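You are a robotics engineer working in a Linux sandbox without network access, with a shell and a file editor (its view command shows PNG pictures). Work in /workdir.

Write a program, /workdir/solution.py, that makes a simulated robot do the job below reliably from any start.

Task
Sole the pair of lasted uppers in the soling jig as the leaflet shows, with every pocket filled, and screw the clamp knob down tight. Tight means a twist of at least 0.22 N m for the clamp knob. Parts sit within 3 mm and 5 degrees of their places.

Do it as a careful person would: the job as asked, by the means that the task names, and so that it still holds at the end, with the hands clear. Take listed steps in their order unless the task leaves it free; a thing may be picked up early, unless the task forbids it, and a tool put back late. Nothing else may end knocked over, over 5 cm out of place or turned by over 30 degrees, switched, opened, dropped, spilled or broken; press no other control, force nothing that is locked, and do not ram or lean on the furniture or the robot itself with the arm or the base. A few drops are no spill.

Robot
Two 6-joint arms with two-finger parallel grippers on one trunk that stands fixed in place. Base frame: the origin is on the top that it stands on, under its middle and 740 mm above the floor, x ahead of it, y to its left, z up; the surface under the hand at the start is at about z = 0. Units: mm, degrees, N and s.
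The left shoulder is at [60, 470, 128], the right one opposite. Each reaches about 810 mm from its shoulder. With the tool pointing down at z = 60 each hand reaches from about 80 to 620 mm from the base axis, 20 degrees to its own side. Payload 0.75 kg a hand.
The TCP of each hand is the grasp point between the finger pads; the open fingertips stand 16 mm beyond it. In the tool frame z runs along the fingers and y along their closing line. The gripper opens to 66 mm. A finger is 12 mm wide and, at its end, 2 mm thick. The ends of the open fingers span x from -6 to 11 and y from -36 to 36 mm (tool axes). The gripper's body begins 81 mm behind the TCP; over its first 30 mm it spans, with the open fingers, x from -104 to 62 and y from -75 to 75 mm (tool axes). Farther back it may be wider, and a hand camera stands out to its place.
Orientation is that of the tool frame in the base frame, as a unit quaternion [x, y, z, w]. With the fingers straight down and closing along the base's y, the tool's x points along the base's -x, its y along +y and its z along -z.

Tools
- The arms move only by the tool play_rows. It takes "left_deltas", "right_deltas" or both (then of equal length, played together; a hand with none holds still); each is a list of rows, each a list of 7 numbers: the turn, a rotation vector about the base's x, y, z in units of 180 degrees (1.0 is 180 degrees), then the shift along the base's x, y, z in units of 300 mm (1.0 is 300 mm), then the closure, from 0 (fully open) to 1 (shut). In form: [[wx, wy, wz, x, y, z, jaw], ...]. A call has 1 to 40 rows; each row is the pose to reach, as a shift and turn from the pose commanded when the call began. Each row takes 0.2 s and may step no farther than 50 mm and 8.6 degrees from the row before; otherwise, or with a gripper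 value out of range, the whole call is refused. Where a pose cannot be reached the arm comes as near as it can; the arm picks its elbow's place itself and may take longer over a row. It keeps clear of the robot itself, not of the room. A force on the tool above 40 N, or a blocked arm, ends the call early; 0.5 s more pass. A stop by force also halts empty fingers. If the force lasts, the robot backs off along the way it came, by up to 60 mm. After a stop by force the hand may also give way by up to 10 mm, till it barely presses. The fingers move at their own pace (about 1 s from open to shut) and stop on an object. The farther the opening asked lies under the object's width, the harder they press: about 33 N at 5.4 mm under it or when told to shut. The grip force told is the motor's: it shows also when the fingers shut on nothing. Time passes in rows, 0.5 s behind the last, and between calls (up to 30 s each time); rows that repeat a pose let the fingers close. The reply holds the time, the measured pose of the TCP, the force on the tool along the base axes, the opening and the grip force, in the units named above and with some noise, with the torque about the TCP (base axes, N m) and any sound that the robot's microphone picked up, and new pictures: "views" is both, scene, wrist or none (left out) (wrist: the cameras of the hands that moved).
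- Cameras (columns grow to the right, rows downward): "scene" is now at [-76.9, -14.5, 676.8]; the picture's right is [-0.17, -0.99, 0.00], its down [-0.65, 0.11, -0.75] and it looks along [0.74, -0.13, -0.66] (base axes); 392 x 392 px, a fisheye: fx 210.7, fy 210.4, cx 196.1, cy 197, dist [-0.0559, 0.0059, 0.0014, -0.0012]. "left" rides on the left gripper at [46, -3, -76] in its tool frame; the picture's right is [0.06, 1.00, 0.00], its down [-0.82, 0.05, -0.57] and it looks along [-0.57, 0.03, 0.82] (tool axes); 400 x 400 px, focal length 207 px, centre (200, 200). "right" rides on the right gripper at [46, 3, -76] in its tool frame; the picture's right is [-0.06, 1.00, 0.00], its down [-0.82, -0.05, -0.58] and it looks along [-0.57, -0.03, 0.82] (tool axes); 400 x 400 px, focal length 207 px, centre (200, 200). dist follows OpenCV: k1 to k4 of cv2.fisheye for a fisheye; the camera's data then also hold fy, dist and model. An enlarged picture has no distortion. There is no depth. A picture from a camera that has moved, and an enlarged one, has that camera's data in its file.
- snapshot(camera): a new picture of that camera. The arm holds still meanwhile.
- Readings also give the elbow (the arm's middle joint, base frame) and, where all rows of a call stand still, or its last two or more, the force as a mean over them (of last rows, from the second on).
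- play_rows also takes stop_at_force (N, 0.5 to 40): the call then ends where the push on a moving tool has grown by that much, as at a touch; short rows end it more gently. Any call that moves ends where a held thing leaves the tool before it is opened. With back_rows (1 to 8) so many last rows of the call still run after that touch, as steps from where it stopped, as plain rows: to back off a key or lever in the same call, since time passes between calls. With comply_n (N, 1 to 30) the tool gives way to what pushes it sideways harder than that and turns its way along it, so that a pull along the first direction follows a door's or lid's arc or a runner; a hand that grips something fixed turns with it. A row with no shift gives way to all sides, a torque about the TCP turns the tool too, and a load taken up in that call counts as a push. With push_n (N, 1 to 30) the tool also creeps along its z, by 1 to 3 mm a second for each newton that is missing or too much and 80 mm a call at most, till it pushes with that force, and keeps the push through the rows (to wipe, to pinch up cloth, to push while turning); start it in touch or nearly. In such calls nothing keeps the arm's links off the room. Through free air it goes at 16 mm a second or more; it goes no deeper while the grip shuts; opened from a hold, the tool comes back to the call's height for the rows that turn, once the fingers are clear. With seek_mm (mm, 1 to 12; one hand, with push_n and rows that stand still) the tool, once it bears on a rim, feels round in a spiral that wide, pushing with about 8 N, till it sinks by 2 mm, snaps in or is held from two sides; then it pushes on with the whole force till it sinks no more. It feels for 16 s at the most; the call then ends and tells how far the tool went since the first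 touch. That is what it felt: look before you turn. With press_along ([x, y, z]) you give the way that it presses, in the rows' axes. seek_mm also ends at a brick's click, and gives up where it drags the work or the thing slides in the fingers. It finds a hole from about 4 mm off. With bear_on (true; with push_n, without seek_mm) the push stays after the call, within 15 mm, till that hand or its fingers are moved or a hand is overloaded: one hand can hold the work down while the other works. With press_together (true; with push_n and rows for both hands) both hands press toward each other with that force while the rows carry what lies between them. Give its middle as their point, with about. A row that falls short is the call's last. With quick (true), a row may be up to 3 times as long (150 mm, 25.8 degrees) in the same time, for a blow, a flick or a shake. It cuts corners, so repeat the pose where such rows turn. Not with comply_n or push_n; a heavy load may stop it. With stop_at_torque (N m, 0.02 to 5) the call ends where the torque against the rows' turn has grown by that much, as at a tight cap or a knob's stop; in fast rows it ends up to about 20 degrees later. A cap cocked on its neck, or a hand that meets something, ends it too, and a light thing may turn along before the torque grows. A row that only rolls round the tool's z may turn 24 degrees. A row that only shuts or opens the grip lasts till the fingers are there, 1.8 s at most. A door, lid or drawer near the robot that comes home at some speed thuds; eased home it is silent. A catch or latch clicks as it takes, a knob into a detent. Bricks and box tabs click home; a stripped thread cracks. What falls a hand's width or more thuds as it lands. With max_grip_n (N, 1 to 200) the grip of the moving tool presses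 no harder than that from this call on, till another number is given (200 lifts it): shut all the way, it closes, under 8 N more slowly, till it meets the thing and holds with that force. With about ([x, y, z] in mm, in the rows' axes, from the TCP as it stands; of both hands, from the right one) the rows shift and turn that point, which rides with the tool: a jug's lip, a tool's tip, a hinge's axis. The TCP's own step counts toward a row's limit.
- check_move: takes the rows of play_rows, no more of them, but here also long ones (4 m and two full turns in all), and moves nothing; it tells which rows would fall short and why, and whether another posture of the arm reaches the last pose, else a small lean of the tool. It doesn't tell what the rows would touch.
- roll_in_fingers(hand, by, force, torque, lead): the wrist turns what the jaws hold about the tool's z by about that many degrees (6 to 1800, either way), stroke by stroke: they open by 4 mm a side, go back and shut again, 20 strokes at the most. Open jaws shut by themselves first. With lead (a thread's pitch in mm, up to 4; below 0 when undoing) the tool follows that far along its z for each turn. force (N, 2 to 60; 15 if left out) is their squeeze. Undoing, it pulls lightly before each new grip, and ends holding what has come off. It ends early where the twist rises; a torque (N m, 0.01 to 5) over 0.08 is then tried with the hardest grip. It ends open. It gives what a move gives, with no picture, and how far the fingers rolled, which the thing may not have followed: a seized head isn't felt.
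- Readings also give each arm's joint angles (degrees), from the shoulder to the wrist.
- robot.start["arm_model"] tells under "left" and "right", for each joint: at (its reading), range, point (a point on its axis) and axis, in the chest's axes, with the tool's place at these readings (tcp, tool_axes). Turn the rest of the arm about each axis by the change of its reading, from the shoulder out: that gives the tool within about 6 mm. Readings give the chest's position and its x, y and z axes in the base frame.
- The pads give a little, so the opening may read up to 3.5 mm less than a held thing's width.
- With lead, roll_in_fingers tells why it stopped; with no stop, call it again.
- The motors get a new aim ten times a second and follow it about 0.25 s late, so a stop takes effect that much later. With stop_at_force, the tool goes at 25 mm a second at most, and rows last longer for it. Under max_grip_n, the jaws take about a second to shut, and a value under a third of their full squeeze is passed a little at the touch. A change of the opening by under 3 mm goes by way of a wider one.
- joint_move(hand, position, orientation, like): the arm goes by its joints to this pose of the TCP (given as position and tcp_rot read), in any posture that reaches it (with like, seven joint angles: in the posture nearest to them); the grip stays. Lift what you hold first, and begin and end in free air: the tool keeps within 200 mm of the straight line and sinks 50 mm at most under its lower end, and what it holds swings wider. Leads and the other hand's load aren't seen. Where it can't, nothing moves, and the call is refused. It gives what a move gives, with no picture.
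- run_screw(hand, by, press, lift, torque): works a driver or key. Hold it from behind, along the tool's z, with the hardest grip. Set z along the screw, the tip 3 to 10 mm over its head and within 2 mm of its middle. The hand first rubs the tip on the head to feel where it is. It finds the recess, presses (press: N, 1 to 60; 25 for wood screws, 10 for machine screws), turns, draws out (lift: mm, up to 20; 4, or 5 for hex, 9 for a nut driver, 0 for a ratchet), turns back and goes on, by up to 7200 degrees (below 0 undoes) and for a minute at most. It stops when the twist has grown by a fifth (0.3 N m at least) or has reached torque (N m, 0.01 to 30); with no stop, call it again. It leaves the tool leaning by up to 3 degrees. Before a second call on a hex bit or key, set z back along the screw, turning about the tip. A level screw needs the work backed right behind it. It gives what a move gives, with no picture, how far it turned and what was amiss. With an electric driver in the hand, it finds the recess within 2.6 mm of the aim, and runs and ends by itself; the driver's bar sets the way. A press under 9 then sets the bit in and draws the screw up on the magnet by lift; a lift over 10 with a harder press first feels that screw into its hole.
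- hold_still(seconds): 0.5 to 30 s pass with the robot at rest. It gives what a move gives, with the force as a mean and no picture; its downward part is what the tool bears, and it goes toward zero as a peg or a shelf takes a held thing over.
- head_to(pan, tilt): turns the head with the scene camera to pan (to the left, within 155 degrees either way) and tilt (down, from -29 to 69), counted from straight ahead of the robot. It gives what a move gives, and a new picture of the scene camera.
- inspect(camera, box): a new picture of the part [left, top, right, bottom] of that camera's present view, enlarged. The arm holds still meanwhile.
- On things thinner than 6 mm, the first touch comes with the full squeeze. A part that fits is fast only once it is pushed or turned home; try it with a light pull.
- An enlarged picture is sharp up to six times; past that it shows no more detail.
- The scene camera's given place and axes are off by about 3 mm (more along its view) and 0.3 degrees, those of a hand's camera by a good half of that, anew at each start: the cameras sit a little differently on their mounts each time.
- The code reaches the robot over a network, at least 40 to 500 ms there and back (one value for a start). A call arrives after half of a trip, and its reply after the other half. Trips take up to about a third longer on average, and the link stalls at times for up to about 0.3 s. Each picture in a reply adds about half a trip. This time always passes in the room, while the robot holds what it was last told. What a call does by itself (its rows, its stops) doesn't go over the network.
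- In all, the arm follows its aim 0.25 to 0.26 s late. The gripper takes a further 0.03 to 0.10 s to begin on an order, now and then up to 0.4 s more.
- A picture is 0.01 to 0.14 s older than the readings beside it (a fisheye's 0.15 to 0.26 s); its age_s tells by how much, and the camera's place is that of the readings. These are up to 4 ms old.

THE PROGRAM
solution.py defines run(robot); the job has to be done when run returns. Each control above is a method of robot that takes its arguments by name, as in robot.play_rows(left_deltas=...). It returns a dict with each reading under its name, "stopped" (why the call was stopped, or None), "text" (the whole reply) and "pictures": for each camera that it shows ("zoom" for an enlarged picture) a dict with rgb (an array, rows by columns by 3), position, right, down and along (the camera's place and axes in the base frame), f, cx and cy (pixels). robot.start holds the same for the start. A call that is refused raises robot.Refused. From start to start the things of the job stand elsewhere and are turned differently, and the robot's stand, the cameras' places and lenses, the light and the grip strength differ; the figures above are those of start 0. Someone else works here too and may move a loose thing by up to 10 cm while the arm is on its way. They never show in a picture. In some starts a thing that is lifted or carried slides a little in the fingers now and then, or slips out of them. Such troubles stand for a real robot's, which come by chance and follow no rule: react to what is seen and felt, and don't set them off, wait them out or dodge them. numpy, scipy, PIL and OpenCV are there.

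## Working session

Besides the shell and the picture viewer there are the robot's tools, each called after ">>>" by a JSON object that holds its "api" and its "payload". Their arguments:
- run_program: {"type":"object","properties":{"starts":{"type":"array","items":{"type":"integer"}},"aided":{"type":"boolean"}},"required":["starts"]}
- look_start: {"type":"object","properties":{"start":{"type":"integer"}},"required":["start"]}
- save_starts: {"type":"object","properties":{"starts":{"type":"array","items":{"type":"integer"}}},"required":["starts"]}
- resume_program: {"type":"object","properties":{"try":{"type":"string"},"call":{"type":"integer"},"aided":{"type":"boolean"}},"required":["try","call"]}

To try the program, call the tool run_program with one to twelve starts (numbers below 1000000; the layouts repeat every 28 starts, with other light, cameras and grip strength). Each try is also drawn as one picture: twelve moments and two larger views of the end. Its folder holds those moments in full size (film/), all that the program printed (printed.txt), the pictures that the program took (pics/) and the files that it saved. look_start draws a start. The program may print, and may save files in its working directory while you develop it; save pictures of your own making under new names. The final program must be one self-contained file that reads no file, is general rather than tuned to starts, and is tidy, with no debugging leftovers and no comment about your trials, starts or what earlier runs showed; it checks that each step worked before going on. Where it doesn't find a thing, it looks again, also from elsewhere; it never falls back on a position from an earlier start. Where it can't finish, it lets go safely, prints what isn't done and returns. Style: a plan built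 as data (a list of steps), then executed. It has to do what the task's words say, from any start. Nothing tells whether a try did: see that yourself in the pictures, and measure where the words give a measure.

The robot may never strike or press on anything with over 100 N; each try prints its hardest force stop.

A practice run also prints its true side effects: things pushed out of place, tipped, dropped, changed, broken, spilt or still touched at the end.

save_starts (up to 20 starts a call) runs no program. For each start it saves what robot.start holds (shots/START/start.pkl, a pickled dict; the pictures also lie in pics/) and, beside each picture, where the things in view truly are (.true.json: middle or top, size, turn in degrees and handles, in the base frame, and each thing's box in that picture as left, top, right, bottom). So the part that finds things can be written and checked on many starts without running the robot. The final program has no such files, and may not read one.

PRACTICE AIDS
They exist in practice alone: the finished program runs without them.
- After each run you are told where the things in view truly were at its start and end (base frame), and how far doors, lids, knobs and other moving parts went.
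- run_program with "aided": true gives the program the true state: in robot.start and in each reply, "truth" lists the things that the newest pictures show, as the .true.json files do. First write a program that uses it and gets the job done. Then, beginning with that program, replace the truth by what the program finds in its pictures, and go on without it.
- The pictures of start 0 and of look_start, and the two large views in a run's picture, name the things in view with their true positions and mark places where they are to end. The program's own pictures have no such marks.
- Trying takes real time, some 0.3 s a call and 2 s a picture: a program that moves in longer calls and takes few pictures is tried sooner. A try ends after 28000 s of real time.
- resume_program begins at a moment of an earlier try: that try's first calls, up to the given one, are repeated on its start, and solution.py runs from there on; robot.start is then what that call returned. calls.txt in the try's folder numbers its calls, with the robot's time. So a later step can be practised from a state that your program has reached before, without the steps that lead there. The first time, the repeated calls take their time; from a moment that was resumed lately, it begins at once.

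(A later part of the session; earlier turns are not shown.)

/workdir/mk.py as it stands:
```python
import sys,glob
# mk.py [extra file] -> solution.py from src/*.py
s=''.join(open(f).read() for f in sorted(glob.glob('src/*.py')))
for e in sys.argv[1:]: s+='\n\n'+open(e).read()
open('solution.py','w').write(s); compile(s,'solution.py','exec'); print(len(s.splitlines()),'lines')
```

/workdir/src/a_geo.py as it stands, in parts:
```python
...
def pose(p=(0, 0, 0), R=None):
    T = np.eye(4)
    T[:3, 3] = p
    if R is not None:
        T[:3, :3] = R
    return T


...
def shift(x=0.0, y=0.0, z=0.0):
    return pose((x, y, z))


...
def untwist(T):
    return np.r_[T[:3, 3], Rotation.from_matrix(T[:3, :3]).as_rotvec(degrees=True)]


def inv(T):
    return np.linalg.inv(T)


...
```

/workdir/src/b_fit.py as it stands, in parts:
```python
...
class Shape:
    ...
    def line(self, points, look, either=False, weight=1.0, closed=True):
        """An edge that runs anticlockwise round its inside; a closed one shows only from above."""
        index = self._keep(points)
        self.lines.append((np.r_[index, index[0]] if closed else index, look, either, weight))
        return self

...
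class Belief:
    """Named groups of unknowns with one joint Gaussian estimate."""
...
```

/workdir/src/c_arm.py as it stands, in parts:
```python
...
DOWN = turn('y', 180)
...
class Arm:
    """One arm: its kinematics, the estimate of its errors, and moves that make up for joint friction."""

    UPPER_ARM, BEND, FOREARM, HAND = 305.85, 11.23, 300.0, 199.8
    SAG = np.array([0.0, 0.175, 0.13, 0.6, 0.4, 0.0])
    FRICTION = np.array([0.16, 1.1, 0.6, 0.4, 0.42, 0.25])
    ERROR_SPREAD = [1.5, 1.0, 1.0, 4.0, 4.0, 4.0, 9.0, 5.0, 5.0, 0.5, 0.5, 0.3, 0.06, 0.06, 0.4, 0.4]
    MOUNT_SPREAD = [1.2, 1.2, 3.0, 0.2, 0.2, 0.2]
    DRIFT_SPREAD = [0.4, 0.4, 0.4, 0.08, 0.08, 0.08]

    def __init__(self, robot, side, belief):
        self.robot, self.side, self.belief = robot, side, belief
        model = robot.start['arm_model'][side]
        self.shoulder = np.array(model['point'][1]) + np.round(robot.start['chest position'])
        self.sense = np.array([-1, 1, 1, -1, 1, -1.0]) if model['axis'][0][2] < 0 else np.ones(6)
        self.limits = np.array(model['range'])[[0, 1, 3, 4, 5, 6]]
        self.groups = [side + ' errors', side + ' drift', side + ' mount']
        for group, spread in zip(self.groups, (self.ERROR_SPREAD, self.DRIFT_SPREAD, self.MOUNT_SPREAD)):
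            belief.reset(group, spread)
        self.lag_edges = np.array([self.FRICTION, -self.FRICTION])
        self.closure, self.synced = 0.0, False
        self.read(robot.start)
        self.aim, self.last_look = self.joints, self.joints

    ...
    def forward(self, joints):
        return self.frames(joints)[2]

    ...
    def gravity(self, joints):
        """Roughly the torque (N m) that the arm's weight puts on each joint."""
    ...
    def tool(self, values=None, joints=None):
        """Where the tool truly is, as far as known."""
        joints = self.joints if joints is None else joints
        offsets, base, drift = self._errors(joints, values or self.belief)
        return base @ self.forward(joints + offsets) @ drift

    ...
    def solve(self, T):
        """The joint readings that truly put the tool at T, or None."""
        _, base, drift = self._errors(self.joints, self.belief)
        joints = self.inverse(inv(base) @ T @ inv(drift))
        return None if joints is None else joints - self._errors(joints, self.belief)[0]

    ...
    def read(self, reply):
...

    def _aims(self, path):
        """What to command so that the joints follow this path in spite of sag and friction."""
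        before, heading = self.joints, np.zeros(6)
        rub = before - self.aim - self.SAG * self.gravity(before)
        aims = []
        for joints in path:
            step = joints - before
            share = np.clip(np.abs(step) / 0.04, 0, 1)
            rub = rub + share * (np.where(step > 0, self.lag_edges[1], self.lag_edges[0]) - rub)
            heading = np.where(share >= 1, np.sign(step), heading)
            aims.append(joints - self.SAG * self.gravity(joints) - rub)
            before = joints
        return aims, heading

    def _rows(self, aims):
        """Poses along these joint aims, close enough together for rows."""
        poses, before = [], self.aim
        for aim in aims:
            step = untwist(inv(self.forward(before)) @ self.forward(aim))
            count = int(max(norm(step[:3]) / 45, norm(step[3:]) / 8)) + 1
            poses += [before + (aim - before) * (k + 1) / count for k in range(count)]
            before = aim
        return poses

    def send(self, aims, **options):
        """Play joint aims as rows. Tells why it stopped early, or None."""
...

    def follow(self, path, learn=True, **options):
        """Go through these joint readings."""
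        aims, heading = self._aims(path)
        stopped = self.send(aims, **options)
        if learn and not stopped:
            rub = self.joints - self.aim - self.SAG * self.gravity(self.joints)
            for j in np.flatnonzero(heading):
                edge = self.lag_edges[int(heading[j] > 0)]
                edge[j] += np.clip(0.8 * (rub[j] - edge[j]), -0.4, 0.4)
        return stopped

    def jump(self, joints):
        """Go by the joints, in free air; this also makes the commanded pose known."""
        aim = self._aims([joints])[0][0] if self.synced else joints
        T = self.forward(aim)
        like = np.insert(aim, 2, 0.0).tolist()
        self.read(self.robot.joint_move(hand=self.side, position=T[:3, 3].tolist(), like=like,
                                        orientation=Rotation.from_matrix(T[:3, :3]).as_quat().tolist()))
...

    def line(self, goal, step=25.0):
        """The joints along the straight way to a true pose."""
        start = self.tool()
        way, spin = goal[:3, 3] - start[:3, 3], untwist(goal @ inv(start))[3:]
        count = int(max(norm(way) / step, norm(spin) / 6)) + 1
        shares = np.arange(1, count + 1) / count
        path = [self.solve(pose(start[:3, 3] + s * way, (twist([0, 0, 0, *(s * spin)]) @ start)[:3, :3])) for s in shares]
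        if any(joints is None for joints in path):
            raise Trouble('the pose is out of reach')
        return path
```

View /tmp/m.png

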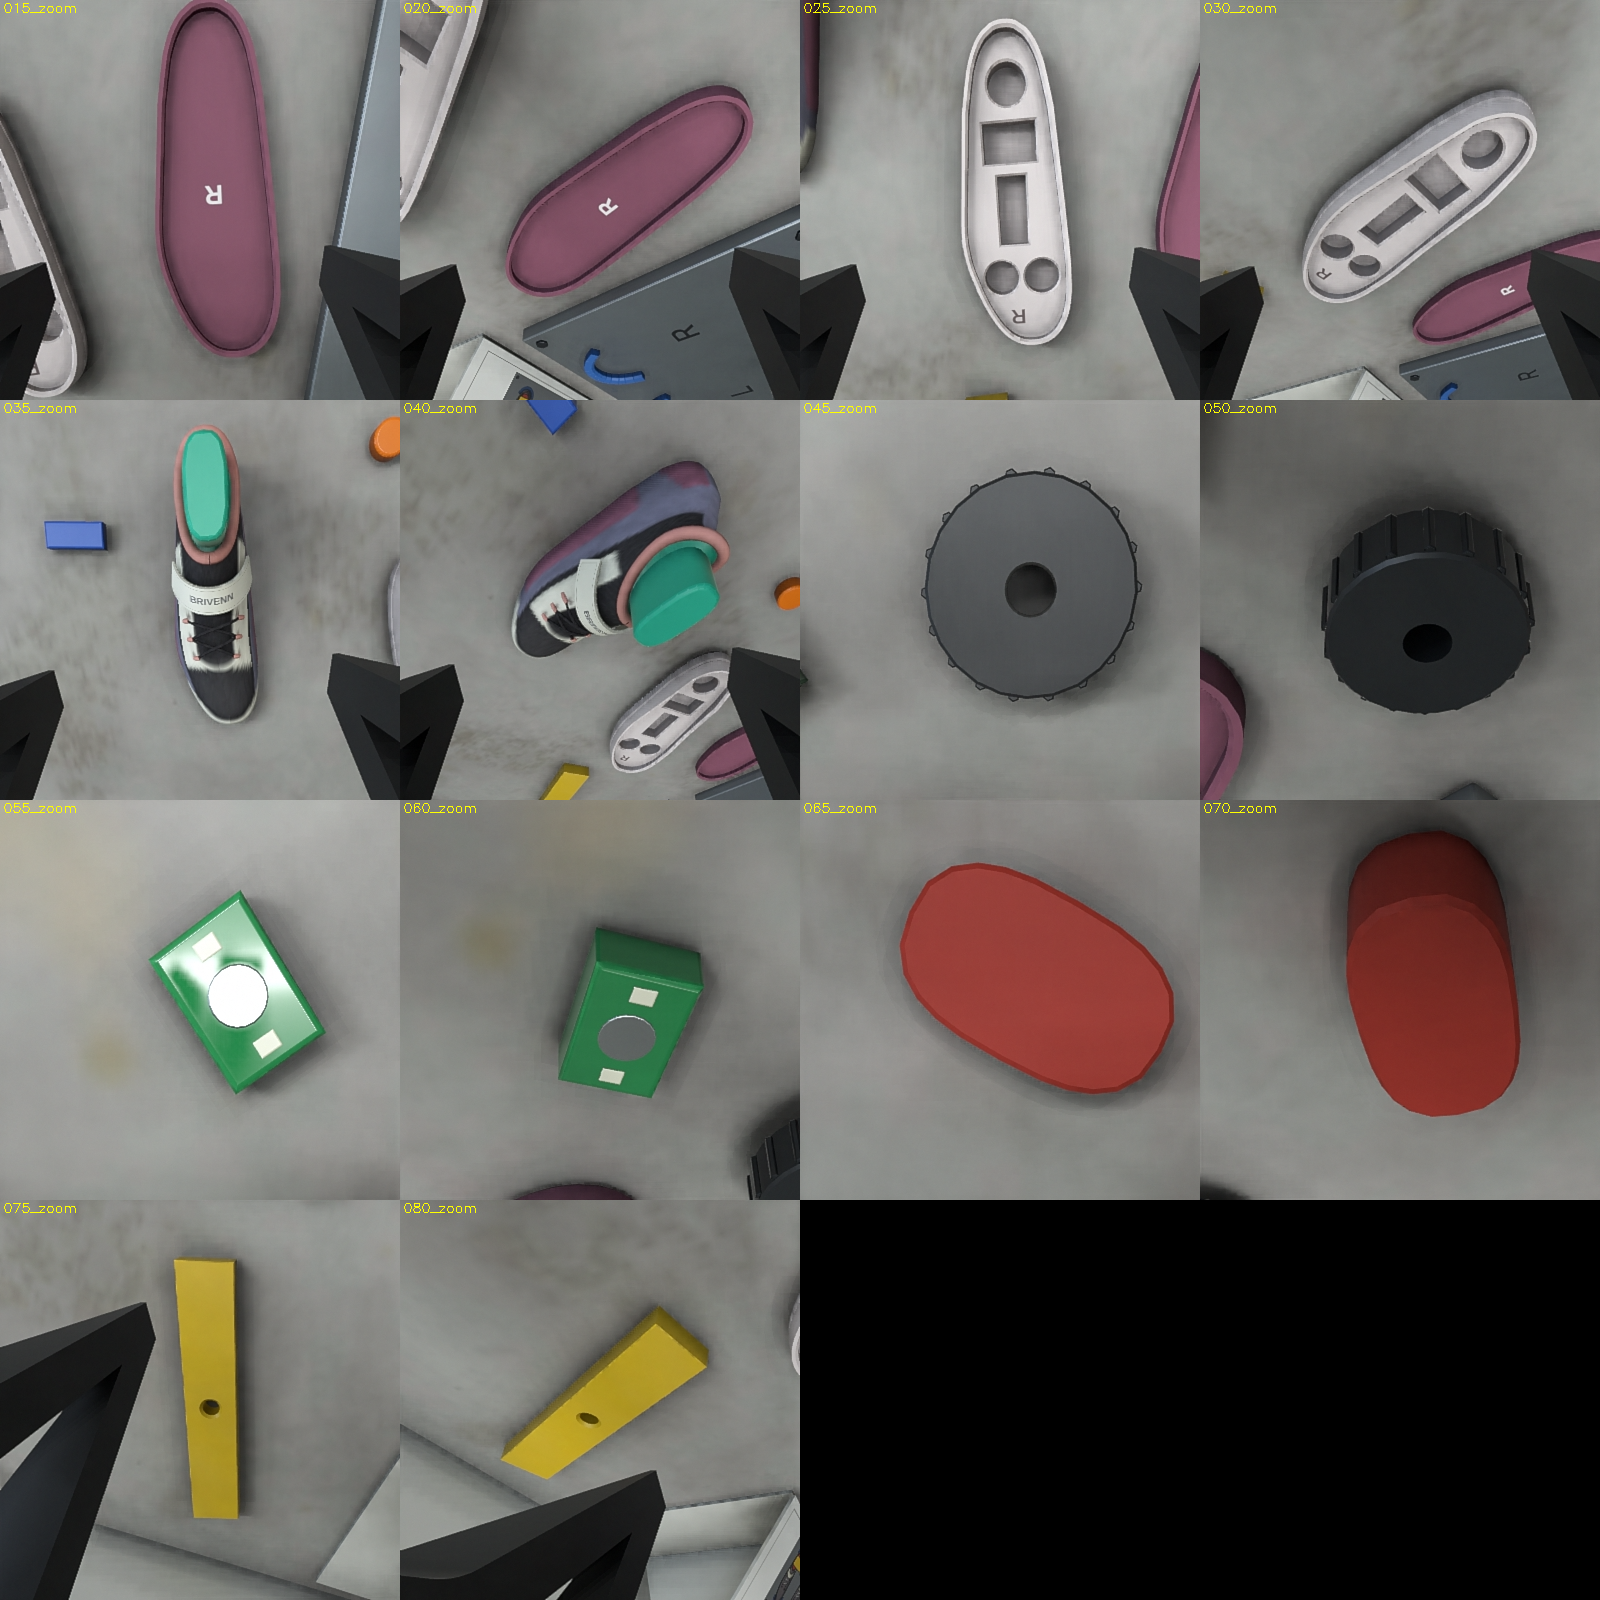

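```bash
cd /workdir && cat > t_fric.py <<'E'
def run(robot):
    import pickle
    b=Belief(); log=[]
    a=Arm(robot,'right',b); a.jump(a.joints)
    a.jump(a.solve(shift(400,-130,200)@DOWN))
    a.follow(a.line(shift(400,-130,150)@DOWN))
    def rec(tag): log.append((tag,a.aim.copy(),a.joints.copy(),a.force.copy(),a.reply['clock']))
    rec('s')
    for k in range(2): a.read(robot.hold_still(seconds=3)); rec('hold')
    st=np.array([.06,.25,.15,.12,.12,.08])
    for sg,n in((1,16),(-1,18),(1,18)):
        for k in range(n):
            a.send([a.aim+sg*st*(1 if k<n-5 else 0.3)]); rec('step')
        for k in range(2): a.read(robot.hold_still(seconds=2)); rec('hold')
    for rows in(1,3,8):
      for sg in(-1,1):
        a.send([a.aim+sg*st*14*(k+1)/rows for k in range(rows)]); rec('ramp%d'%rows)
        a.read(robot.hold_still(seconds=1)); rec('hold')
        for k in range(2): a.send([a.aim+sg*st]); rec('step')
    pickle.dump(log,open('log.pkl','wb'))
E
python mk.py t_fric.py
```

```text
603 lines
```

>>> {"api": "run_program", "payload": {"starts": [0,5]}}

```text
start 0: the program ran to its end; ended at 109 s after 87 calls; force stops 0; side effects: none; picture: runs/009_start0/film.png
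truly, at the start (base frame, mm): left outsole middle [169.0, 303.0, 5.0], turned -84.0 degrees; left midsole middle [506.0, 463.0, 11.0], turned 36.0 degrees; lasted left upper middle [311.0, 294.0, 41.0], turned 77.0 degrees; cushion pad middle [191.0, -60.0, 5.0], turned -138.0 degrees; cushion pad middle [321.0, 474.0, 5.0], turned -79.0 degrees; heel light middle [445.0, 204.0, 5.0], turned 13.0 degrees; arch shank middle [292.0, 429.0, 5.0], turned 92.0 degrees; press cap middle [174.0, 69.0, 9.0], turned -106.0 degrees; right outsole middle [348.0, -154.0, 5.0], turned 8.0 degrees; right midsole middle [381.0, -260.0, 11.0], turned 15.0 degrees; lasted right upper middle [319.0, -397.0, 41.0], turned -4.0 degrees; cushion pad middle [232.0, -40.0, 5.0], turned -152.0 degrees; cushion pad middle [250.0, -296.0, 5.0], turned 46.0 degrees; heel light middle [233.0, -208.0, 5.0], turned 122.0 degrees; arch shank middle [271.0, -474.0, 5.0], turned -98.0 degrees; press cap middle [125.0, -168.0, 9.0], turned 60.0 degrees
truly, at the end (base frame, mm): left outsole middle [169.0, 303.0, 5.0], turned -84.0 degrees; left midsole middle [506.0, 463.0, 11.0], turned 36.0 degrees; lasted left upper middle [311.0, 294.0, 41.0], turned 77.0 degrees; cushion pad middle [321.0, 474.0, 5.0], turned -79.0 degrees; heel light middle [445.0, 204.0, 5.0], turned 13.0 degrees; arch shank middle [292.0, 429.0, 5.0], turned 92.0 degrees; press cap middle [174.0, 69.0, 9.0], turned -106.0 degrees; right outsole middle [348.0, -154.0, 5.0], turned 8.0 degrees; right midsole middle [381.0, -260.0, 11.0], turned 15.0 degrees; lasted right upper middle [319.0, -397.0, 41.0], turned -4.0 degrees; arch shank middle [271.0, -474.0, 5.0], turned -98.0 degrees; press cap middle [125.0, -168.0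, 9.0], turned 60.0 degrees; press bar middle [575.0, -226.0, 6.0], turned -160.0 degrees; clamp knob middle [225.0, -148.0, 9.0], turned 78.0 degrees; soling leaflet middle [593.0, 99.0, 133.0], turned -91.0 degrees

start 5: the program ran to its end; ended at 103 s after 87 calls; force stops 0; side effects: none; picture: runs/009_start5/film.png
truly, at the start (base frame, mm): left outsole middle [432.0, 189.0, 5.0], turned 2.0 degrees; left midsole middle [448.0, 334.0, 11.0], turned -3.0 degrees; lasted left upper middle [502.0, 467.0, 41.0], turned 148.0 degrees; cushion pad middle [273.0, -79.0, 5.0], turned 105.0 degrees; cushion pad middle [296.0, 247.0, 5.0], turned 27.0 degrees; cushion pad middle [321.0, 157.0, 5.0], turned -59.0 degrees; heel light middle [266.0, 137.0, 5.0], turned 117.0 degrees; arch shank middle [352.0, 399.0, 5.0], turned 174.0 degrees; press cap middle [267.0, 345.0, 9.0], turned 155.0 degrees; right outsole middle [412.0, -210.0, 5.0], turned -178.0 degrees; right midsole middle [574.0, -318.0, 11.0], turned 17.0 degrees; lasted right upper middle [423.0, -505.0, 41.0], turned -45.0 degrees; cushion pad middle [251.0, -137.0, 5.0], turned 81.0 degrees; cushion pad middle [224.0, -242.0, 5.0], turned -35.0 degrees; heel light middle [179.0, -344.0, 5.0], turned 28.0 degrees; press cap middle [155.0, -60.0, 9.0], turned -33.0 degrees
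truly, at the end (base frame, mm): left outsole middle [432.0, 189.0, 5.0], turned 2.0 degrees; left midsole middle [448.0, 334.0, 11.0], turned -3.0 degrees; lasted left upper middle [502.0, 467.0, 41.0], turned 148.0 degrees; cushion pad middle [273.0, -79.0, 5.0], turned 105.0 degrees; cushion pad middle [296.0, 247.0, 5.0], turned 27.0 degrees; cushion pad middle [321.0, 157.0, 5.0], turned -59.0 degrees; heel light middle [266.0, 137.0, 5.0], turned 117.0 degrees; arch shank middle [352.0, 399.0, 5.0], turned 174.0 degrees; press cap middle [267.0, 345.0, 9.0], turned 155.0 degrees; right outsole middle [412.0, -210.0, 5.0], turned -178.0 degrees; right midsole middle [574.0, -318.0, 11.0], turned 17.0 degrees; lasted right upper middle [423.0, -505.0, 41.0], turned -45.0 degrees; press cap middle [155.0, -60.0, 9.0], turned -33.0 degrees; press bar middle [584.0, -464.0, 6.0], turned 122.0 degrees; clamp knob middle [94.0, -280.0, 9.0], turned -130.0 degrees; soling leaflet middle [630.0, -28.0, 133.0], turned -90.0 degrees
```

```bash
cd /workdir && cat > a.py <<'E'
import pickle,numpy as np
np.set_printoptions(precision=2,suppress=True,linewidth=200)
L=pickle.load(open('runs/009_start0/log.pkl','rb'))
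for i,(t,a,q,f,c) in enumerate(L):
    print('%-6s'%t,'dq',q-L[max(i-1,0)][2],'rub',q-a,'F',f.round(0),round(c,1))
E
python a.py; python -c "import matplotlib; print(matplotlib.__version__)"
```

```text
s      dq [0. 0. 0. 0. 0. 0.] rub [ 0.14  0.41  0.01  0.26  0.01 -0.25] F [2. 4. 4.] 3.3
hold   dq [-0.04  0.05  0.17 -0.05 -0.09  0.02] rub [ 0.09  0.46  0.19  0.21 -0.08 -0.24] F [0. 1. 3.] 7.0
hold   dq [-0.03  0.05  0.01  0.01  0.03 -0.01] rub [ 0.07  0.52  0.2   0.21 -0.04 -0.24] F [-1. -0.  2.] 10.8
step   dq [ 0.02  0.17  0.11 -0.01  0.32  0.29] rub [ 0.03  0.44  0.16  0.08  0.15 -0.03] F [-8. -7. -1.] 11.8
step   dq [-0.03  0.18 -0.05  0.18  0.02 -0.01] rub [-0.06  0.37 -0.04  0.14  0.05 -0.12] F [-1. -0.  3.] 12.7
step   dq [-0.01  0.4   0.15 -0.01 -0.05 -0.  ] rub [-0.13  0.52 -0.04  0.01 -0.12 -0.2 ] F [-2. -3.  1.] 13.7
step   dq [0.1  0.18 0.08 0.04 0.   0.02] rub [-0.09  0.45 -0.11 -0.07 -0.24 -0.26] F [ 1. -0.  3.] 14.6
step   dq [ 0.12  0.22  0.23 -0.01  0.21  0.  ] rub [-0.03  0.41 -0.02 -0.19 -0.16 -0.34] F [ 0. -0.  4.] 15.6
step   dq [0.03 0.22 0.07 0.29 0.18 0.29] rub [-0.06  0.39 -0.1  -0.02 -0.1  -0.14] F [-0. -2.  1.] 16.5
step   dq [0.04 0.24 0.36 0.   0.1  0.01] rub [-0.08  0.38  0.11 -0.14 -0.11 -0.21] F [-4. -5.  0.] 17.6
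step   dq [0.02 0.18 0.28 0.18 0.01 0.  ] rub [-0.12  0.3   0.23 -0.07 -0.22 -0.29] F [2. 1. 4.] 18.5
step   dq [ 0.09  0.21 -0.    0.02  0.12  0.02] rub [-0.09  0.26  0.08 -0.17 -0.22 -0.35] F [0. 0. 3.] 19.5
step   dq [0.02 0.27 0.1  0.29 0.09 0.28] rub [-0.13  0.29  0.03  0.   -0.25 -0.15] F [-0.  0.  4.] 20.5
step   dq [ 0.06  0.22  0.19 -0.01  0.06  0.01] rub [-0.13  0.26  0.08 -0.13 -0.31 -0.22] F [-0. -1.  3.] 21.4
step   dq [0.07 0.13 0.26 0.02 0.13 0.09] rub [-0.07  0.31  0.29 -0.14 -0.22 -0.15] F [-2. -3.  1.] 22.4
step   dq [ 0.04  0.1  -0.04 -0.01  0.14  0.01] rub [-0.05  0.34  0.21 -0.19 -0.12 -0.16] F [-4. -5.  1.] 23.3
step   dq [ 0.    0.01  0.08  0.1  -0.02 -0.  ] rub [-0.06  0.28  0.24 -0.13 -0.18 -0.19] F [1. 0. 4.] 24.3
step   dq [ 0.    0.02 -0.01  0.1  -0.   -0.  ] rub [-0.08  0.22  0.19 -0.07 -0.21 -0.21] F [-1. -1.  2.] 25.2
step   dq [ 0.02  0.37 -0.    0.01  0.31  0.  ] rub [-0.08  0.52  0.14 -0.09  0.06 -0.23] F [-5. -6.  0.] 26.3
hold   dq [ 0.01  0.03 -0.04 -0.    0.04 -0.02] rub [-0.07  0.55  0.1  -0.1   0.1  -0.25] F [-4. -5. -0.] 29.0
hold   dq [ 0.02  0.02 -0.    0.01 -0.01  0.  ] rub [-0.05  0.57  0.1  -0.09  0.09 -0.25] F [-4. -5.  0.] 31.8
step   dq [ 0.01  0.03 -0.03  0.    0.01  0.  ] rub [ 0.02  0.86  0.22  0.04  0.22 -0.17] F [-3. -3. -0.] 32.7
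step   dq [-0.01  0.02 -0.07 -0.01 -0.09 -0.  ] rub [ 0.07  1.13  0.31  0.15  0.25 -0.09] F [-6. -6. -2.] 33.7
step   dq [-0.   -0.02  0.01 -0.19 -0.18  0.  ] rub [ 0.12  1.35  0.46  0.08  0.19 -0.01] F [-2. -1. -1.] 34.7
step   dq [-0.01 -0.02 -0.09 -0.01 -0.17  0.02] rub [0.17 1.58 0.52 0.18 0.14 0.09] F [-2. -2. -2.] 35.6
step   dq [-0.13 -0.04 -0.12 -0.03 -0.05 -0.1 ] rub [0.1  1.79 0.56 0.27 0.21 0.07] F [-3. -3. -4.] 36.6
step   dq [-0.    0.02 -0.4  -0.37 -0.02  0.01] rub [0.16 2.07 0.3  0.02 0.31 0.16] F [-3. -3. -5.] 37.5
step   dq [-0.02 -0.04 -0.05 -0.03 -0.33 -0.  ] rub [0.2  2.28 0.4  0.12 0.1  0.23] F [ 7.  8. -1.] 38.7
step   dq [-0.17 -0.01 -0.02 -0.06 -0.02 -0.11] rub [0.08 2.52 0.53 0.18 0.2  0.2 ] F [ 4.  5. -3.] 39.7
step   dq [ 0.01 -0.46 -0.19 -0.21 -0.41  0.01] rub [ 0.15  2.3   0.49  0.09 -0.09  0.28] F [ 9. 10.  0.] 40.6
step   dq [-0.02 -0.04 -0.32 -0.04  0.13 -0.03] rub [0.19 2.51 0.32 0.17 0.16 0.34] F [ 1.  2. -4.] 41.6
step   dq [-0.09 -0.05 -0.52 -0.09  0.24 -0.28] rub [ 0.16  2.71 -0.05  0.21  0.52  0.14] F [ 2.  3. -4.] 42.5
step   dq [ 0.   -0.14 -0.   -0.19 -0.18 -0.2 ] rub [0.23 2.82 0.1  0.13 0.46 0.02] F [ 0.  1. -4.] 43.5
step   dq [-0.02 -0.66 -0.05 -0.2  -0.38 -0.  ] rub [0.26 2.41 0.2  0.05 0.2  0.1 ] F [ 9. 11. -0.] 44.5
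step   dq [-0.01 -0.02 -0.02 -0.    0.   -0.  ] rub [0.27 2.46 0.23 0.09 0.24 0.12] F [ 0.  1. -4.] 45.4
step   dq [-0.07 -0.03 -0.33  0.01  0.19 -0.1 ] rub [ 0.22  2.51 -0.06  0.13  0.47  0.05] F [-1. -2. -4.] 46.4
step   dq [-0.03 -0.   -0.08 -0.01 -0.3  -0.01] rub [ 0.2   2.58 -0.1   0.15  0.2   0.07] F [10. 10.  0.] 47.3
step   dq [-0.05 -0.08  0.06  0.01 -0.04 -0.01] rub [0.17 2.58 0.01 0.2  0.2  0.08] F [ 9. 10.  0.] 48.3
step   dq [-0.   -0.04  0.04 -0.02 -0.05  0.  ] rub [0.19 2.61 0.09 0.22 0.19 0.11] F [ 6.  6. -2.] 49.2
hold   dq [ 0.02 -0.07 -0.03 -0.05  0.05  0.03] rub [0.2  2.54 0.06 0.17 0.24 0.13] F [ 5.  6. -2.] 52.0
hold   dq [-0.03 -0.11  0.   -0.03  0.01 -0.01] rub [0.17 2.43 0.07 0.15 0.25 0.13] F [ 5.  6. -2.] 54.7
step   dq [-0.01  0.    0.26 -0.02 -0.35 -0.  ] rub [ 0.1   2.19  0.18  0.   -0.22  0.05] F [10. 10.  2.] 55.7
step   dq [-0.01 -0.03  0.05  0.01  0.18 -0.  ] rub [ 0.03  1.9   0.08 -0.1  -0.16 -0.04] F [7. 6. 0.] 56.6
step   dq [ 0.01 -0.03  0.11  0.07  0.49 -0.02] rub [-0.03  1.62  0.04 -0.15  0.21 -0.14] F [ 0. -1. -1.] 57.6
step   dq [ 0.02 -0.    0.09  0.01 -0.21  0.  ] rub [-0.07  1.37 -0.02 -0.26 -0.12 -0.22] F [7. 6. 2.] 58.5
step   dq [-0.   -0.01  0.11  0.4   0.2  -0.01] rub [-0.13  1.11 -0.05  0.01 -0.04 -0.31] F [ 1.  1. -0.] 59.5
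step   dq [0.1  0.01 0.23 0.03 0.13 0.02] rub [-0.09  0.87  0.03 -0.08 -0.03 -0.37] F [4. 4. 3.] 60.4
step   dq [ 0.08 -0.    0.15  0.17  0.17  0.4 ] rub [-0.06  0.62  0.02 -0.03  0.02 -0.04] F [-2. -3.  1.] 61.4
step   dq [ 0.01  0.05  0.22  0.21  0.12 -0.  ] rub [-0.11  0.42  0.09  0.07  0.02 -0.13] F [3. 3. 3.] 62.3
step   dq [0.12 0.2  0.07 0.01 0.29 0.  ] rub [-0.06  0.37  0.02 -0.05  0.19 -0.21] F [-2. -3.  1.] 63.3
step   dq [ 0.07  0.19  0.16 -0.   -0.07  0.01] rub [-0.05  0.31  0.03 -0.17  0.01 -0.27] F [-2. -2.  1.] 64.2
step   dq [0.01 0.46 0.15 0.29 0.23 0.28] rub [-0.1   0.52  0.02 -0.    0.12 -0.07] F [-5. -6. -0.] 65.2
step   dq [0.11 0.21 0.05 0.01 0.04 0.02] rub [-0.05  0.47 -0.08 -0.11  0.04 -0.13] F [-1. -2.  1.] 66.1
step   dq [ 0.05  0.07  0.18  0.03 -0.   -0.02] rub [-0.06  0.29 -0.05 -0.2  -0.08 -0.22] F [2. 1. 3.] 67.1
step   dq [ 0.    0.04  0.11  0.   -0.01 -0.  ] rub [-0.08  0.26  0.01 -0.24 -0.13 -0.25] F [1. 2. 4.] 68.1
step   dq [ 0.05  0.21 -0.01  0.05  0.08  0.09] rub [-0.04  0.4  -0.04 -0.23 -0.08 -0.18] F [-2. -4.  2.] 69.0
step   dq [ 0.02  0.03  0.11  0.01 -0.    0.  ] rub [-0.04  0.35  0.03 -0.25 -0.12 -0.2 ] F [2. 1. 4.] 70.0
step   dq [-0.01  0.02  0.04  0.01 -0.   -0.  ] rub [-0.06  0.3   0.02 -0.28 -0.16 -0.23] F [2. 1. 4.] 70.9
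step   dq [ 0.11  0.12  0.03  0.02  0.22 -0.  ] rub [ 0.03  0.34  0.01 -0.29  0.03 -0.25] F [-1. -2.  2.] 71.9
hold   dq [-0.01  0.05  0.06  0.07  0.   -0.  ] rub [ 0.02  0.4   0.08 -0.21  0.03 -0.26] F [1. 1. 3.] 74.6
hold   dq [0.   0.04 0.06 0.03 0.02 0.02] rub [ 0.02  0.44  0.14 -0.19  0.05 -0.23] F [-0. -0.  2.] 77.4
ramp1  dq [-0.74 -1.46 -1.75 -1.24 -1.13 -1.01] rub [ 0.12  2.48  0.49  0.25  0.6  -0.13] F [ 1.  2. -4.] 78.3
hold   dq [-0.02 -0.26 -0.14 -0.15 -0.15 -0.  ] rub [ 0.1   2.22  0.34  0.1   0.45 -0.13] F [ 3.  4. -3.] 80.1
step   dq [-0.11 -0.03 -0.52 -0.04  0.08 -0.08] rub [ 0.05  2.44 -0.03  0.18  0.65 -0.13] F [-1. -1. -6.] 81.1
step   dq [-0.02 -0.02 -0.03 -0.07 -0.15 -0.  ] rub [ 0.09  2.67  0.09  0.22  0.62 -0.05] F [ 4.  4. -2.] 82.0
ramp1  dq [0.64 1.18 1.46 1.27 1.33 0.89] rub [-0.1   0.35 -0.56 -0.18  0.27 -0.28] F [ 1. -0.  3.] 83.0
hold   dq [0.03 0.06 0.18 0.12 0.02 0.08] rub [-0.07  0.41 -0.37 -0.06  0.29 -0.19] F [ 1. -0.  3.] 84.7
step   dq [ 0.15  0.12  0.38 -0.03 -0.12  0.11] rub [ 0.02  0.28 -0.14 -0.21  0.04 -0.16] F [1. 0. 4.] 85.7
step   dq [0.04 0.31 0.02 0.24 0.13 0.03] rub [-0.    0.34 -0.27 -0.09  0.05 -0.22] F [1. 0. 4.] 86.6
ramp3  dq [-0.7  -1.21 -1.49 -1.32 -1.21 -1.  ] rub [ 0.14  2.63  0.34  0.27  0.53 -0.1 ] F [ 1.  2. -4.] 88.0
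hold   dq [-0.   -0.08 -0.12  0.03 -0.02 -0.  ] rub [ 0.14  2.55  0.22  0.3   0.51 -0.1 ] F [ 1.  2. -4.] 89.7
step   dq [-0.09 -0.43 -0.05 -0.21 -0.54 -0.01] rub [ 0.11  2.38  0.32  0.21  0.09 -0.03] F [6. 8. 0.] 90.7
step   dq [-0.08 -0.03 -0.14 -0.02 -0.01 -0.02] rub [0.09 2.6  0.33 0.31 0.2  0.03] F [-1.  0. -5.] 91.6
ramp3  dq [0.66 1.02 1.92 1.21 1.09 0.92] rub [-0.09  0.12  0.15 -0.16 -0.39 -0.17] F [2. 0. 2.] 93.0
hold   dq [-0.02  0.2   0.06  0.07  0.07 -0.01] rub [-0.11  0.32  0.21 -0.09 -0.32 -0.18] F [-1. -1.  2.] 94.7
step   dq [0.07 0.33 0.01 0.02 0.38 0.09] rub [-0.1   0.4   0.07 -0.18 -0.07 -0.16] F [-4. -6. -1.] 95.7
step   dq [-0.    0.23  0.01  0.18  0.09 -0.03] rub [-0.17  0.38 -0.07 -0.12 -0.09 -0.27] F [-0. -1.  4.] 96.6
ramp8  dq [-0.54 -1.1  -1.99 -1.47 -1.18 -0.76] rub [0.14 2.78 0.04 0.08 0.41 0.09] F [ 4.  7. -1.] 99.1
hold   dq [-0.03 -0.11 -0.   -0.03 -0.1  -0.  ] rub [0.11 2.67 0.04 0.06 0.3  0.08] F [ 6.  7. -1.] 100.8
step   dq [-0.06 -0.07 -0.25 -0.08  0.01 -0.09] rub [ 0.11  2.85 -0.06  0.1   0.43  0.07] F [-0.  1. -6.] 101.8
step   dq [-0.01 -0.56 -0.04 -0.18 -0.57  0.  ] rub [ 0.16  2.54  0.06  0.04 -0.02  0.15] F [10. 11.  2.] 102.7
ramp8  dq [0.52 1.69 1.58 1.49 1.68 0.68] rub [-0.15  0.73 -0.47 -0.15 -0.02 -0.29] F [-2. -2.  2.] 105.1
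hold   dq [0.04 0.01 0.09 0.   0.1  0.01] rub [-0.11  0.74 -0.37 -0.15  0.08 -0.28] F [-2. -3.  1.] 106.8
step   dq [ 0.11  0.21 -0.02 -0.01  0.08  0.1 ] rub [-0.06  0.7  -0.54 -0.28  0.03 -0.26] F [ 1. -1.  3.] 107.8
step   dq [-0.01  0.13  0.19  0.28  0.08 -0.01] rub [-0.13  0.57 -0.51 -0.12 -0.01 -0.35] F [0. 1. 2.] 108.7Traceback (most recent call last):
  File "<string>", line 1, in <module>
    import matplotlib; print(matplotlib.__version__)
    ^^^^^^^^^^^^^^^^^
ModuleNotFoundError: No module named 'matplotlib'
```

```bash
cd /workdir && cat > a.py <<'E'
exec(open('dev.py').read())
class R: start=pickle.load(open('shots/0/start.pkl','rb'))
a=Arm(R,'right',Belief())
for s in(0,5):
  L=pickle.load(open(f'runs/009_start{s}/log.pkl','rb'))
  for i,(t,c,q,f,k) in enumerate(L[:42]):
    p=L[max(i-1,0)]
    d=lambda u,v:np.r_[(a.forward(u)-a.forward(v))[:3,3],untwist(a.forward(u)@inv(a.forward(v)))[3:]]
    if s==0: print('%-5s'%t,'cmd',d(c,p[1])[:3],'move',d(q,p[2]),'err',d(q,c))
    else: print('%-5s'%t,'dq',q-p[2],'rub',q-c)
E
python a.py; sed -n 8,14p runs/009_start0/calls.txt | cut -c1-600
```

```text
s     cmd [0. 0. 0.] move [ 0.  0.  0. -0. -0. -0.] err [-1.41  1.5  -3.54 -0.13  0.5   0.37]
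hold  cmd [0. 0. 0.] move [ 0.14 -0.63 -1.34 -0.13  0.06 -0.05] err [-1.27  0.87 -4.87 -0.26  0.55  0.31]
hold  cmd [0. 0. 0.] move [ 0.03 -0.24 -0.53 -0.07  0.08 -0.02] err [-1.25  0.63 -5.4  -0.33  0.63  0.29]
step  cmd [-1.3   0.01 -2.89] move [-1.16 -0.97 -2.01 -0.44  0.42 -0.27] err [-1.11 -0.36 -4.52 -0.48  0.59  0.05]
step  cmd [-1.31 -0.01 -2.88] move [-0.12  0.42 -1.25  0.02  0.23 -0.04] err [ 0.07  0.06 -2.9  -0.17  0.37  0.05]
step  cmd [-1.32 -0.02 -2.86] move [-0.15 -0.34 -4.1  -0.35  0.35 -0.01] err [ 1.24 -0.25 -4.14 -0.24  0.26  0.07]
step  cmd [-1.33 -0.03 -2.85] move [-0.91  0.48 -1.92 -0.16  0.22  0.08] err [ 1.67  0.26 -3.21 -0.11  0.03  0.18]
step  cmd [-1.34 -0.05 -2.83] move [-1.86 -0.48 -2.97 -0.47  0.46  0.12] err [ 1.16 -0.17 -3.35 -0.29  0.04  0.33]
step  cmd [-1.36 -0.06 -2.82] move [-1.54  0.24 -2.2  -0.14  0.54 -0.29] err [ 0.97  0.14 -2.74 -0.14  0.13  0.08]
step  cmd [-1.37 -0.08 -2.8 ] move [-1.53 -1.08 -3.75 -0.5   0.49  0.03] err [ 0.8  -0.86 -3.68 -0.35  0.17  0.14]
step  cmd [-1.38 -0.09 -2.79] move [-1.45 -0.27 -2.84 -0.2   0.46 -0.  ] err [ 0.73 -1.05 -3.73 -0.26  0.18  0.18]
step  cmd [-1.39 -0.11 -2.77] move [-0.91  0.28 -1.7  -0.22  0.25  0.07] err [ 1.22 -0.66 -2.65 -0.19 -0.01  0.28]
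step  cmd [-1.4  -0.12 -2.76] move [-1.38  0.31 -2.71 -0.14  0.51 -0.3 ] err [ 1.24 -0.22 -2.6  -0.04  0.06  0.02]
step  cmd [-1.41 -0.14 -2.75] move [-1.07 -0.45 -2.75 -0.34  0.33  0.05] err [ 1.57 -0.53 -2.61 -0.09 -0.06  0.1 ]
step  cmd [-0.43 -0.04 -0.82] move [-1.62 -0.68 -2.28 -0.36  0.38 -0.02] err [ 0.38 -1.17 -4.07 -0.36  0.18  0.09]
step  cmd [-0.43 -0.04 -0.82] move [-0.46 -0.02 -0.59 -0.15  0.13  0.04] err [ 0.35 -1.14 -3.84 -0.43  0.18  0.14]
step  cmd [-0.43 -0.05 -0.82] move [-0.43  0.07 -0.49  0.02  0.11 -0.01] err [ 0.34 -1.02 -3.52 -0.32  0.16  0.14]
step  cmd [-0.43 -0.05 -0.82] move [-0.22  0.28 -0.1   0.06  0.07 -0.01] err [ 0.55 -0.7  -2.8  -0.17  0.1   0.14]
step  cmd [-0.43 -0.05 -0.82] move [-0.97 -0.69 -2.92 -0.48  0.49  0.02] err [ 0.01 -1.35 -4.9  -0.56  0.46  0.17]
hold  cmd [0. 0. 0.] move [-0.05  0.05 -0.07 -0.03  0.03  0.03] err [-0.05 -1.29 -4.97 -0.59  0.48  0.21]
hold  cmd [0. 0. 0.] move [-0.1   0.17 -0.18  0.    0.01  0.01] err [-0.15 -1.12 -5.15 -0.58  0.49  0.22]
step  cmd [1.43 0.16 2.72] move [ 0.01  0.11 -0.14 -0.01  0.01  0.  ] err [-1.56 -1.17 -8.02 -0.89  0.95  0.19]
step  cmd [1.42 0.14 2.74] move [ 0.51  0.33  0.12  0.09 -0.1  -0.01] err [ -2.47  -0.98 -10.64  -1.09   1.29   0.14]
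step  cmd [1.41 0.13 2.75] move [ 0.92 -0.08  0.08  0.   -0.27  0.02] err [ -2.96  -1.19 -13.31  -1.38   1.47   0.12]
step  cmd [1.4  0.11 2.77] move [ 0.82  0.61  0.57  0.2  -0.21 -0.03] err [ -3.54  -0.69 -15.51  -1.48   1.7    0.05]
step  cmd [1.38 0.1  2.78] move [ 1.34 -0.33  0.85  0.13 -0.16 -0.02] err [ -3.58  -1.12 -17.44  -1.63   1.98  -0.01]
step  cmd [1.37 0.09 2.8 ] move [ 2.19  0.38  1.72  0.03 -0.54  0.05] err [ -2.77  -0.83 -18.51  -1.9    1.9    0.  ]
step  cmd [1.36 0.07 2.81] move [ 1.16  0.79  0.46  0.28 -0.31 -0.02] err [ -2.97  -0.12 -20.86  -1.9    2.03  -0.05]
step  cmd [1.35 0.06 2.83] move [ 1.29 -1.02  0.2   0.   -0.08 -0.05] err [ -3.03  -1.2  -23.49  -2.19   2.4   -0.14]
step  cmd [1.34 0.04 2.84] move [ 2.1   1.18  4.63  0.61 -0.89  0.03] err [ -2.27  -0.06 -21.7   -1.87   1.96  -0.15]
step  cmd [1.33 0.03 2.85] move [ 0.87  0.42  1.95  0.14 -0.18  0.01] err [ -2.73   0.33 -22.61  -2.01   2.23  -0.17]
step  cmd [1.31 0.01 2.87] move [ 1.68  0.24  3.05  0.18 -0.28  0.2 ] err [ -2.37   0.56 -22.43  -2.11   2.4   -0.  ]
step  cmd [ 1.3  -0.    2.88] move [ 0.92  0.02  1.17  0.11 -0.36  0.23] err [ -2.75   0.58 -24.14  -2.3    2.49   0.19]
step  cmd [ 1.29 -0.02  2.9 ] move [ 1.72  0.44  5.73  0.63 -0.91  0.  ] err [ -2.32   1.04 -21.3   -1.95   2.03   0.16]
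step  cmd [ 0.38 -0.01  0.87] move [ 0.09 -0.    0.28  0.02 -0.03 -0.  ] err [ -2.62   1.05 -21.9   -2.01   2.13   0.14]
step  cmd [ 0.38 -0.01  0.87] move [ 0.9   0.07  1.98  0.13 -0.11  0.02] err [ -2.1    1.13 -20.79  -1.96   2.16   0.15]
step  cmd [ 0.38 -0.01  0.87] move [ 1.21  0.75  0.42  0.26 -0.28 -0.02] err [ -1.27   1.88 -21.25  -1.78   2.01   0.12]
step  cmd [ 0.38 -0.01  0.88] move [ 0.16 -0.37  0.31  0.04 -0.02 -0.04] err [ -1.49   1.52 -21.82  -1.83   2.12   0.07]
step  cmd [ 0.38 -0.01  0.88] move [ 0.06 -0.04  0.17  0.03 -0.05  0.  ] err [ -1.8    1.5  -22.52  -1.88   2.21   0.06]
hold  cmd [0. 0. 0.] move [-0.02 -0.07  0.73 -0.   -0.07 -0.01] err [ -1.83   1.44 -21.79  -1.88   2.14   0.05]
hold  cmd [0. 0. 0.] move [ 0.19 -0.28  0.89  0.05 -0.09 -0.02] err [ -1.64   1.16 -20.9   -1.83   2.05   0.03]
step  cmd [-1.27  0.04 -2.92] move [ 0.25 -0.03 -1.4   0.04 -0.07 -0.01] err [ -0.12   1.08 -19.38  -1.51   1.53   0.06]
s     dq [0. 0. 0. 0. 0. 0.] rub [ 0.03  0.14  0.29 -0.1   0.14  0.24]
hold  dq [ 0.02  0.05  0.43 -0.07 -0.3   0.01] rub [ 0.05  0.19  0.72 -0.17 -0.16  0.25]
hold  dq [ 0.01  0.06  0.06 -0.01 -0.1   0.  ] rub [ 0.05  0.25  0.79 -0.18 -0.26  0.25]
step  dq [ 0.01  0.1   0.03  0.2   0.11 -0.  ] rub [ 0.01  0.1   0.66 -0.11 -0.27  0.17]
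step  dq [ 0.04  0.19  0.01 -0.    0.02  0.01] rub [-0.02  0.04  0.52 -0.23 -0.37  0.1 ]
step  dq [ 0.01  0.33  0.01  0.21  0.29 -0.  ] rub [-0.07  0.11  0.39 -0.14 -0.2   0.01]
step  dq [ 0.04  0.46 -0.02  0.18  0.4   0.01] rub [-0.09  0.32  0.22 -0.08  0.08 -0.06]
step  dq [ 0.02  0.16 -0.    0.04  0.08  0.  ] rub [-0.13  0.23  0.07 -0.16  0.04 -0.14]
step  dq [ 0.04  0.38  0.05  0.24  0.18 -0.02] rub [-0.15  0.36 -0.03 -0.04  0.1  -0.24]
step  dq [ 0.05 -0.01  0.45  0.02 -0.07  0.01] rub [-0.15  0.1   0.26 -0.13 -0.09 -0.31]
step  dq [0.05 0.47 0.08 0.2  0.09 0.  ] rub [-0.16  0.32  0.19 -0.06 -0.12 -0.38]
step  dq [ 0.05  0.14  0.05  0.01  0.01 -0.01] rub [-0.18  0.21  0.08 -0.17 -0.23 -0.48]
step  dq [0.07 0.23 0.04 0.29 0.16 0.42] rub [-0.16  0.18 -0.03  0.   -0.19 -0.14]
step  dq [0.12 0.34 0.2  0.   0.32 0.08] rub [-0.1   0.28  0.03 -0.11  0.01 -0.14]
step  dq [ 0.12  0.14  0.02 -0.01  0.01  0.1 ] rub [ 0.    0.35  0.   -0.16 -0.02 -0.06]
step  dq [ 0.    0.04 -0.01  0.02  0.03 -0.  ] rub [-0.02  0.31 -0.05 -0.17 -0.03 -0.08]
step  dq [ 0.06  0.11  0.02 -0.01  0.29  0.01] rub [ 0.03  0.35 -0.08 -0.22  0.22 -0.09]
step  dq [-0.   -0.01  0.07  0.11 -0.03 -0.  ] rub [ 0.    0.27 -0.05 -0.14  0.16 -0.12]
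step  dq [-0.02  0.01  0.42  0.08 -0.29  0.02] rub [-0.03  0.2   0.32 -0.1  -0.16 -0.13]
hold  dq [ 0.    0.06  0.05  0.11  0.02 -0.  ] rub [-0.03  0.26  0.37  0.01 -0.15 -0.13]
hold  dq [ 0.    0.03  0.03  0.02 -0.01 -0.  ] rub [-0.03  0.29  0.4   0.03 -0.16 -0.13]
step  dq [ 0.02  0.03 -0.05 -0.22  0.13 -0.01] rub [ 0.06  0.58  0.5  -0.07  0.09 -0.06]
step  dq [ 0.01  0.05 -0.5  -0.08  0.14  0.  ] rub [ 0.13  0.87  0.15 -0.03  0.36  0.02]
step  dq [-0.03 -0.03  0.07 -0.01 -0.48 -0.01] rub [ 0.16  1.09  0.37  0.08 -0.01  0.1 ]
step  dq [-0.03  0.02 -0.19 -0.22  0.1  -0.  ] rub [ 0.19  1.35  0.33 -0.02  0.21  0.18]
step  dq [-0.04 -0.01 -0.01 -0.07 -0.02  0.02] rub [0.21 1.6  0.46 0.03 0.31 0.27]
step  dq [-0.12 -0.02 -0.02  0.06 -0.3  -0.03] rub [0.14 1.82 0.6  0.21 0.14 0.33]
step  dq [-0.16  0.   -0.07 -0.07 -0.08 -0.5 ] rub [ 0.04  2.08  0.67  0.25  0.18 -0.09]
step  dq [ 0.03 -0.   -0.47 -0.28 -0.08  0.01] rub [ 0.13  2.32  0.35  0.1   0.22 -0.  ]
step  dq [-0.06 -0.04 -0.07 -0.04 -0.33 -0.01] rub [0.12 2.53 0.43 0.18 0.01 0.07]
step  dq [-0.2  -0.02 -0.05  0.01 -0.   -0.1 ] rub [-0.02  2.77  0.53  0.31  0.12  0.05]
step  dq [-0.03 -0.22 -0.11 -0.3  -0.09  0.  ] rub [0.01 2.79 0.57 0.13 0.15 0.13]
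step  dq [-0.   -0.33 -0.21 -0.38 -0.01  0.01] rub [ 0.07  2.71  0.51 -0.13  0.26  0.22]
step  dq [ 0.01 -0.27 -0.27  0.01 -0.07  0.  ] rub [ 0.14  2.7   0.39 -0.    0.31  0.3 ]
step  dq [-0.01 -0.15 -0.02 -0.   -0.01 -0.  ] rub [0.15 2.62 0.41 0.03 0.33 0.32]
step  dq [-0.01 -0.19 -0.02 -0.01 -0.42 -0.  ] rub [ 0.16  2.5   0.44  0.06 -0.05  0.34]
step  dq [-0.01 -0.04  0.01 -0.   -0.02 -0.  ] rub [ 0.17  2.53  0.49  0.09 -0.03  0.37]
step  dq [-0.01 -0.05 -0.07 -0.01  0.06 -0.  ] rub [0.17 2.56 0.47 0.12 0.06 0.39]
step  dq [-0.01  0.   -0.23  0.01  0.17 -0.  ] rub [0.19 2.64 0.28 0.17 0.27 0.41]
hold  dq [-0.01 -0.08 -0.22 -0.03  0.08 -0.49] rub [ 0.17  2.56  0.06  0.14  0.35 -0.08]
hold  dq [-0.04 -0.08 -0.03  0.01 -0.06  0.01] rub [ 0.13  2.47  0.04  0.15  0.29 -0.07]
step  dq [-0.   -0.01 -0.   -0.02 -0.1   0.  ] rub [ 0.07  2.22 -0.12  0.01  0.08 -0.15]
8 13.7 s play_rows
9 14.6 s play_rows
10 15.6 s play_rows
11 16.5 s play_rows
12 17.6 s play_rows
13 18.5 s play_rows
14 19.5 s play_rows
```

```bash
cd /workdir && python - <<'E'
s=open('src/c_arm.py').read()
s=s.replace("FRICTION = np.array([0.16, 1.1, 0.6, 0.4, 0.42, 0.25])","FRICTION = np.array([0.11, 1.12, 0.25, 0.14, 0.15, 0.17])")
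s=s.replace("""        self.lag_edges = np.array([self.FRICTION, -self.FRICTION])
""","""        self.heading, self.bias = np.zeros(6), np.zeros(6)
""")
a=s.index("    def _aims(self, path):"); b=s.index("    def _rows(self, aims):")
s=s[:a]+'''    def _aims(self, path):
        """What to command so that the joints follow this path in spite of sag and friction."""
        before, aims = self.joints, []
        for joints in path:
            moving = np.abs(joints - before) > 0.12
            self.heading = np.where(moving, np.sign(joints - before), self.heading)
            before = np.where(moving, joints, before)
            aims.append(joints - self._lag(joints))
        return aims

    def _lag(self, joints):
        return self.SAG * self.gravity(joints) - self.FRICTION * self.heading + self.bias

'''+s[b:]
a=s.index("    def follow(self, path"); b=s.index("    def line(self, goal")
s=s[:a]+'''    def follow(self, path, learn=True, **options):
        """Go through these joint readings."""
        stopped = self.send(self._aims(path), **options)
        if learn and not stopped:
            self.bias += np.clip(0.5 * (self.joints - self.aim - self._lag(self.joints)), -0.3, 0.3)
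        return stopped

    def jump(self, joints):
        """Go by the joints, in free air; this also makes the commanded pose known."""
        aim = self._aims([joints])[0]
        T = self.forward(aim)
        like = np.insert(aim, 2, 0.0).tolist()
        self.read(self.robot.joint_move(hand=self.side, position=T[:3, 3].tolist(), like=like,
                                        orientation=Rotation.from_matrix(T[:3, :3]).as_quat().tolist()))
        self.aim, self.synced = aim, True

'''+s[b:]
open('src/c_arm.py','w').write(s)
E
cat > t_prec.py <<'E'
def run(robot):
    import pickle
    b=Belief(); rng=np.random.default_rng(0); log=[]
    for side,sg in(('left',1),('right',-1)):
        a=Arm(robot,side,b); a.jump(a.joints)
        def go(T,tag,step=25,hold=0):
            q=a.solve(T); p=a.line(T,step); q0=a.joints; a.follow(p+[p[-1]]*hold); e=a.tool()[:3,3]-T[:3,3]
            log.append((side,tag,q0,q,a.joints,a.aim,e,a.bias.copy()))
        for k in range(6):
            P=np.array([420,sg*130,230.]); hold=k%2
            go(pose(P)@DOWN,'far')
            P=P+[*rng.uniform(-30,10,1),*rng.uniform(-10,10,1),-50]; go(pose(P)@DOWN,'near%d'%hold,hold=hold)
            P=P+[*rng.uniform(-3,3,2),-15]; go(pose(P)@DOWN,'down%d'%hold,5,hold)
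            for i in range(4): go(pose(P)@DOWN,'fix%d%d'%(i,hold),hold=hold)
            P=P+[0,0,-3]; go(pose(P)@DOWN,'down3_%d'%hold,2,hold)
            P=P+[0,0,-8]; go(pose(P)@DOWN,'down8_%d'%hold,2,hold)
            P=P+[0,0,10]; go(pose(P)@DOWN,'up10',3)
        a.jump(a.solve(shift(200,sg*470,300)@DOWN))
    pickle.dump(log,open('log.pkl','wb'))
E
python mk.py t_prec.py
```

```text
597 lines
```

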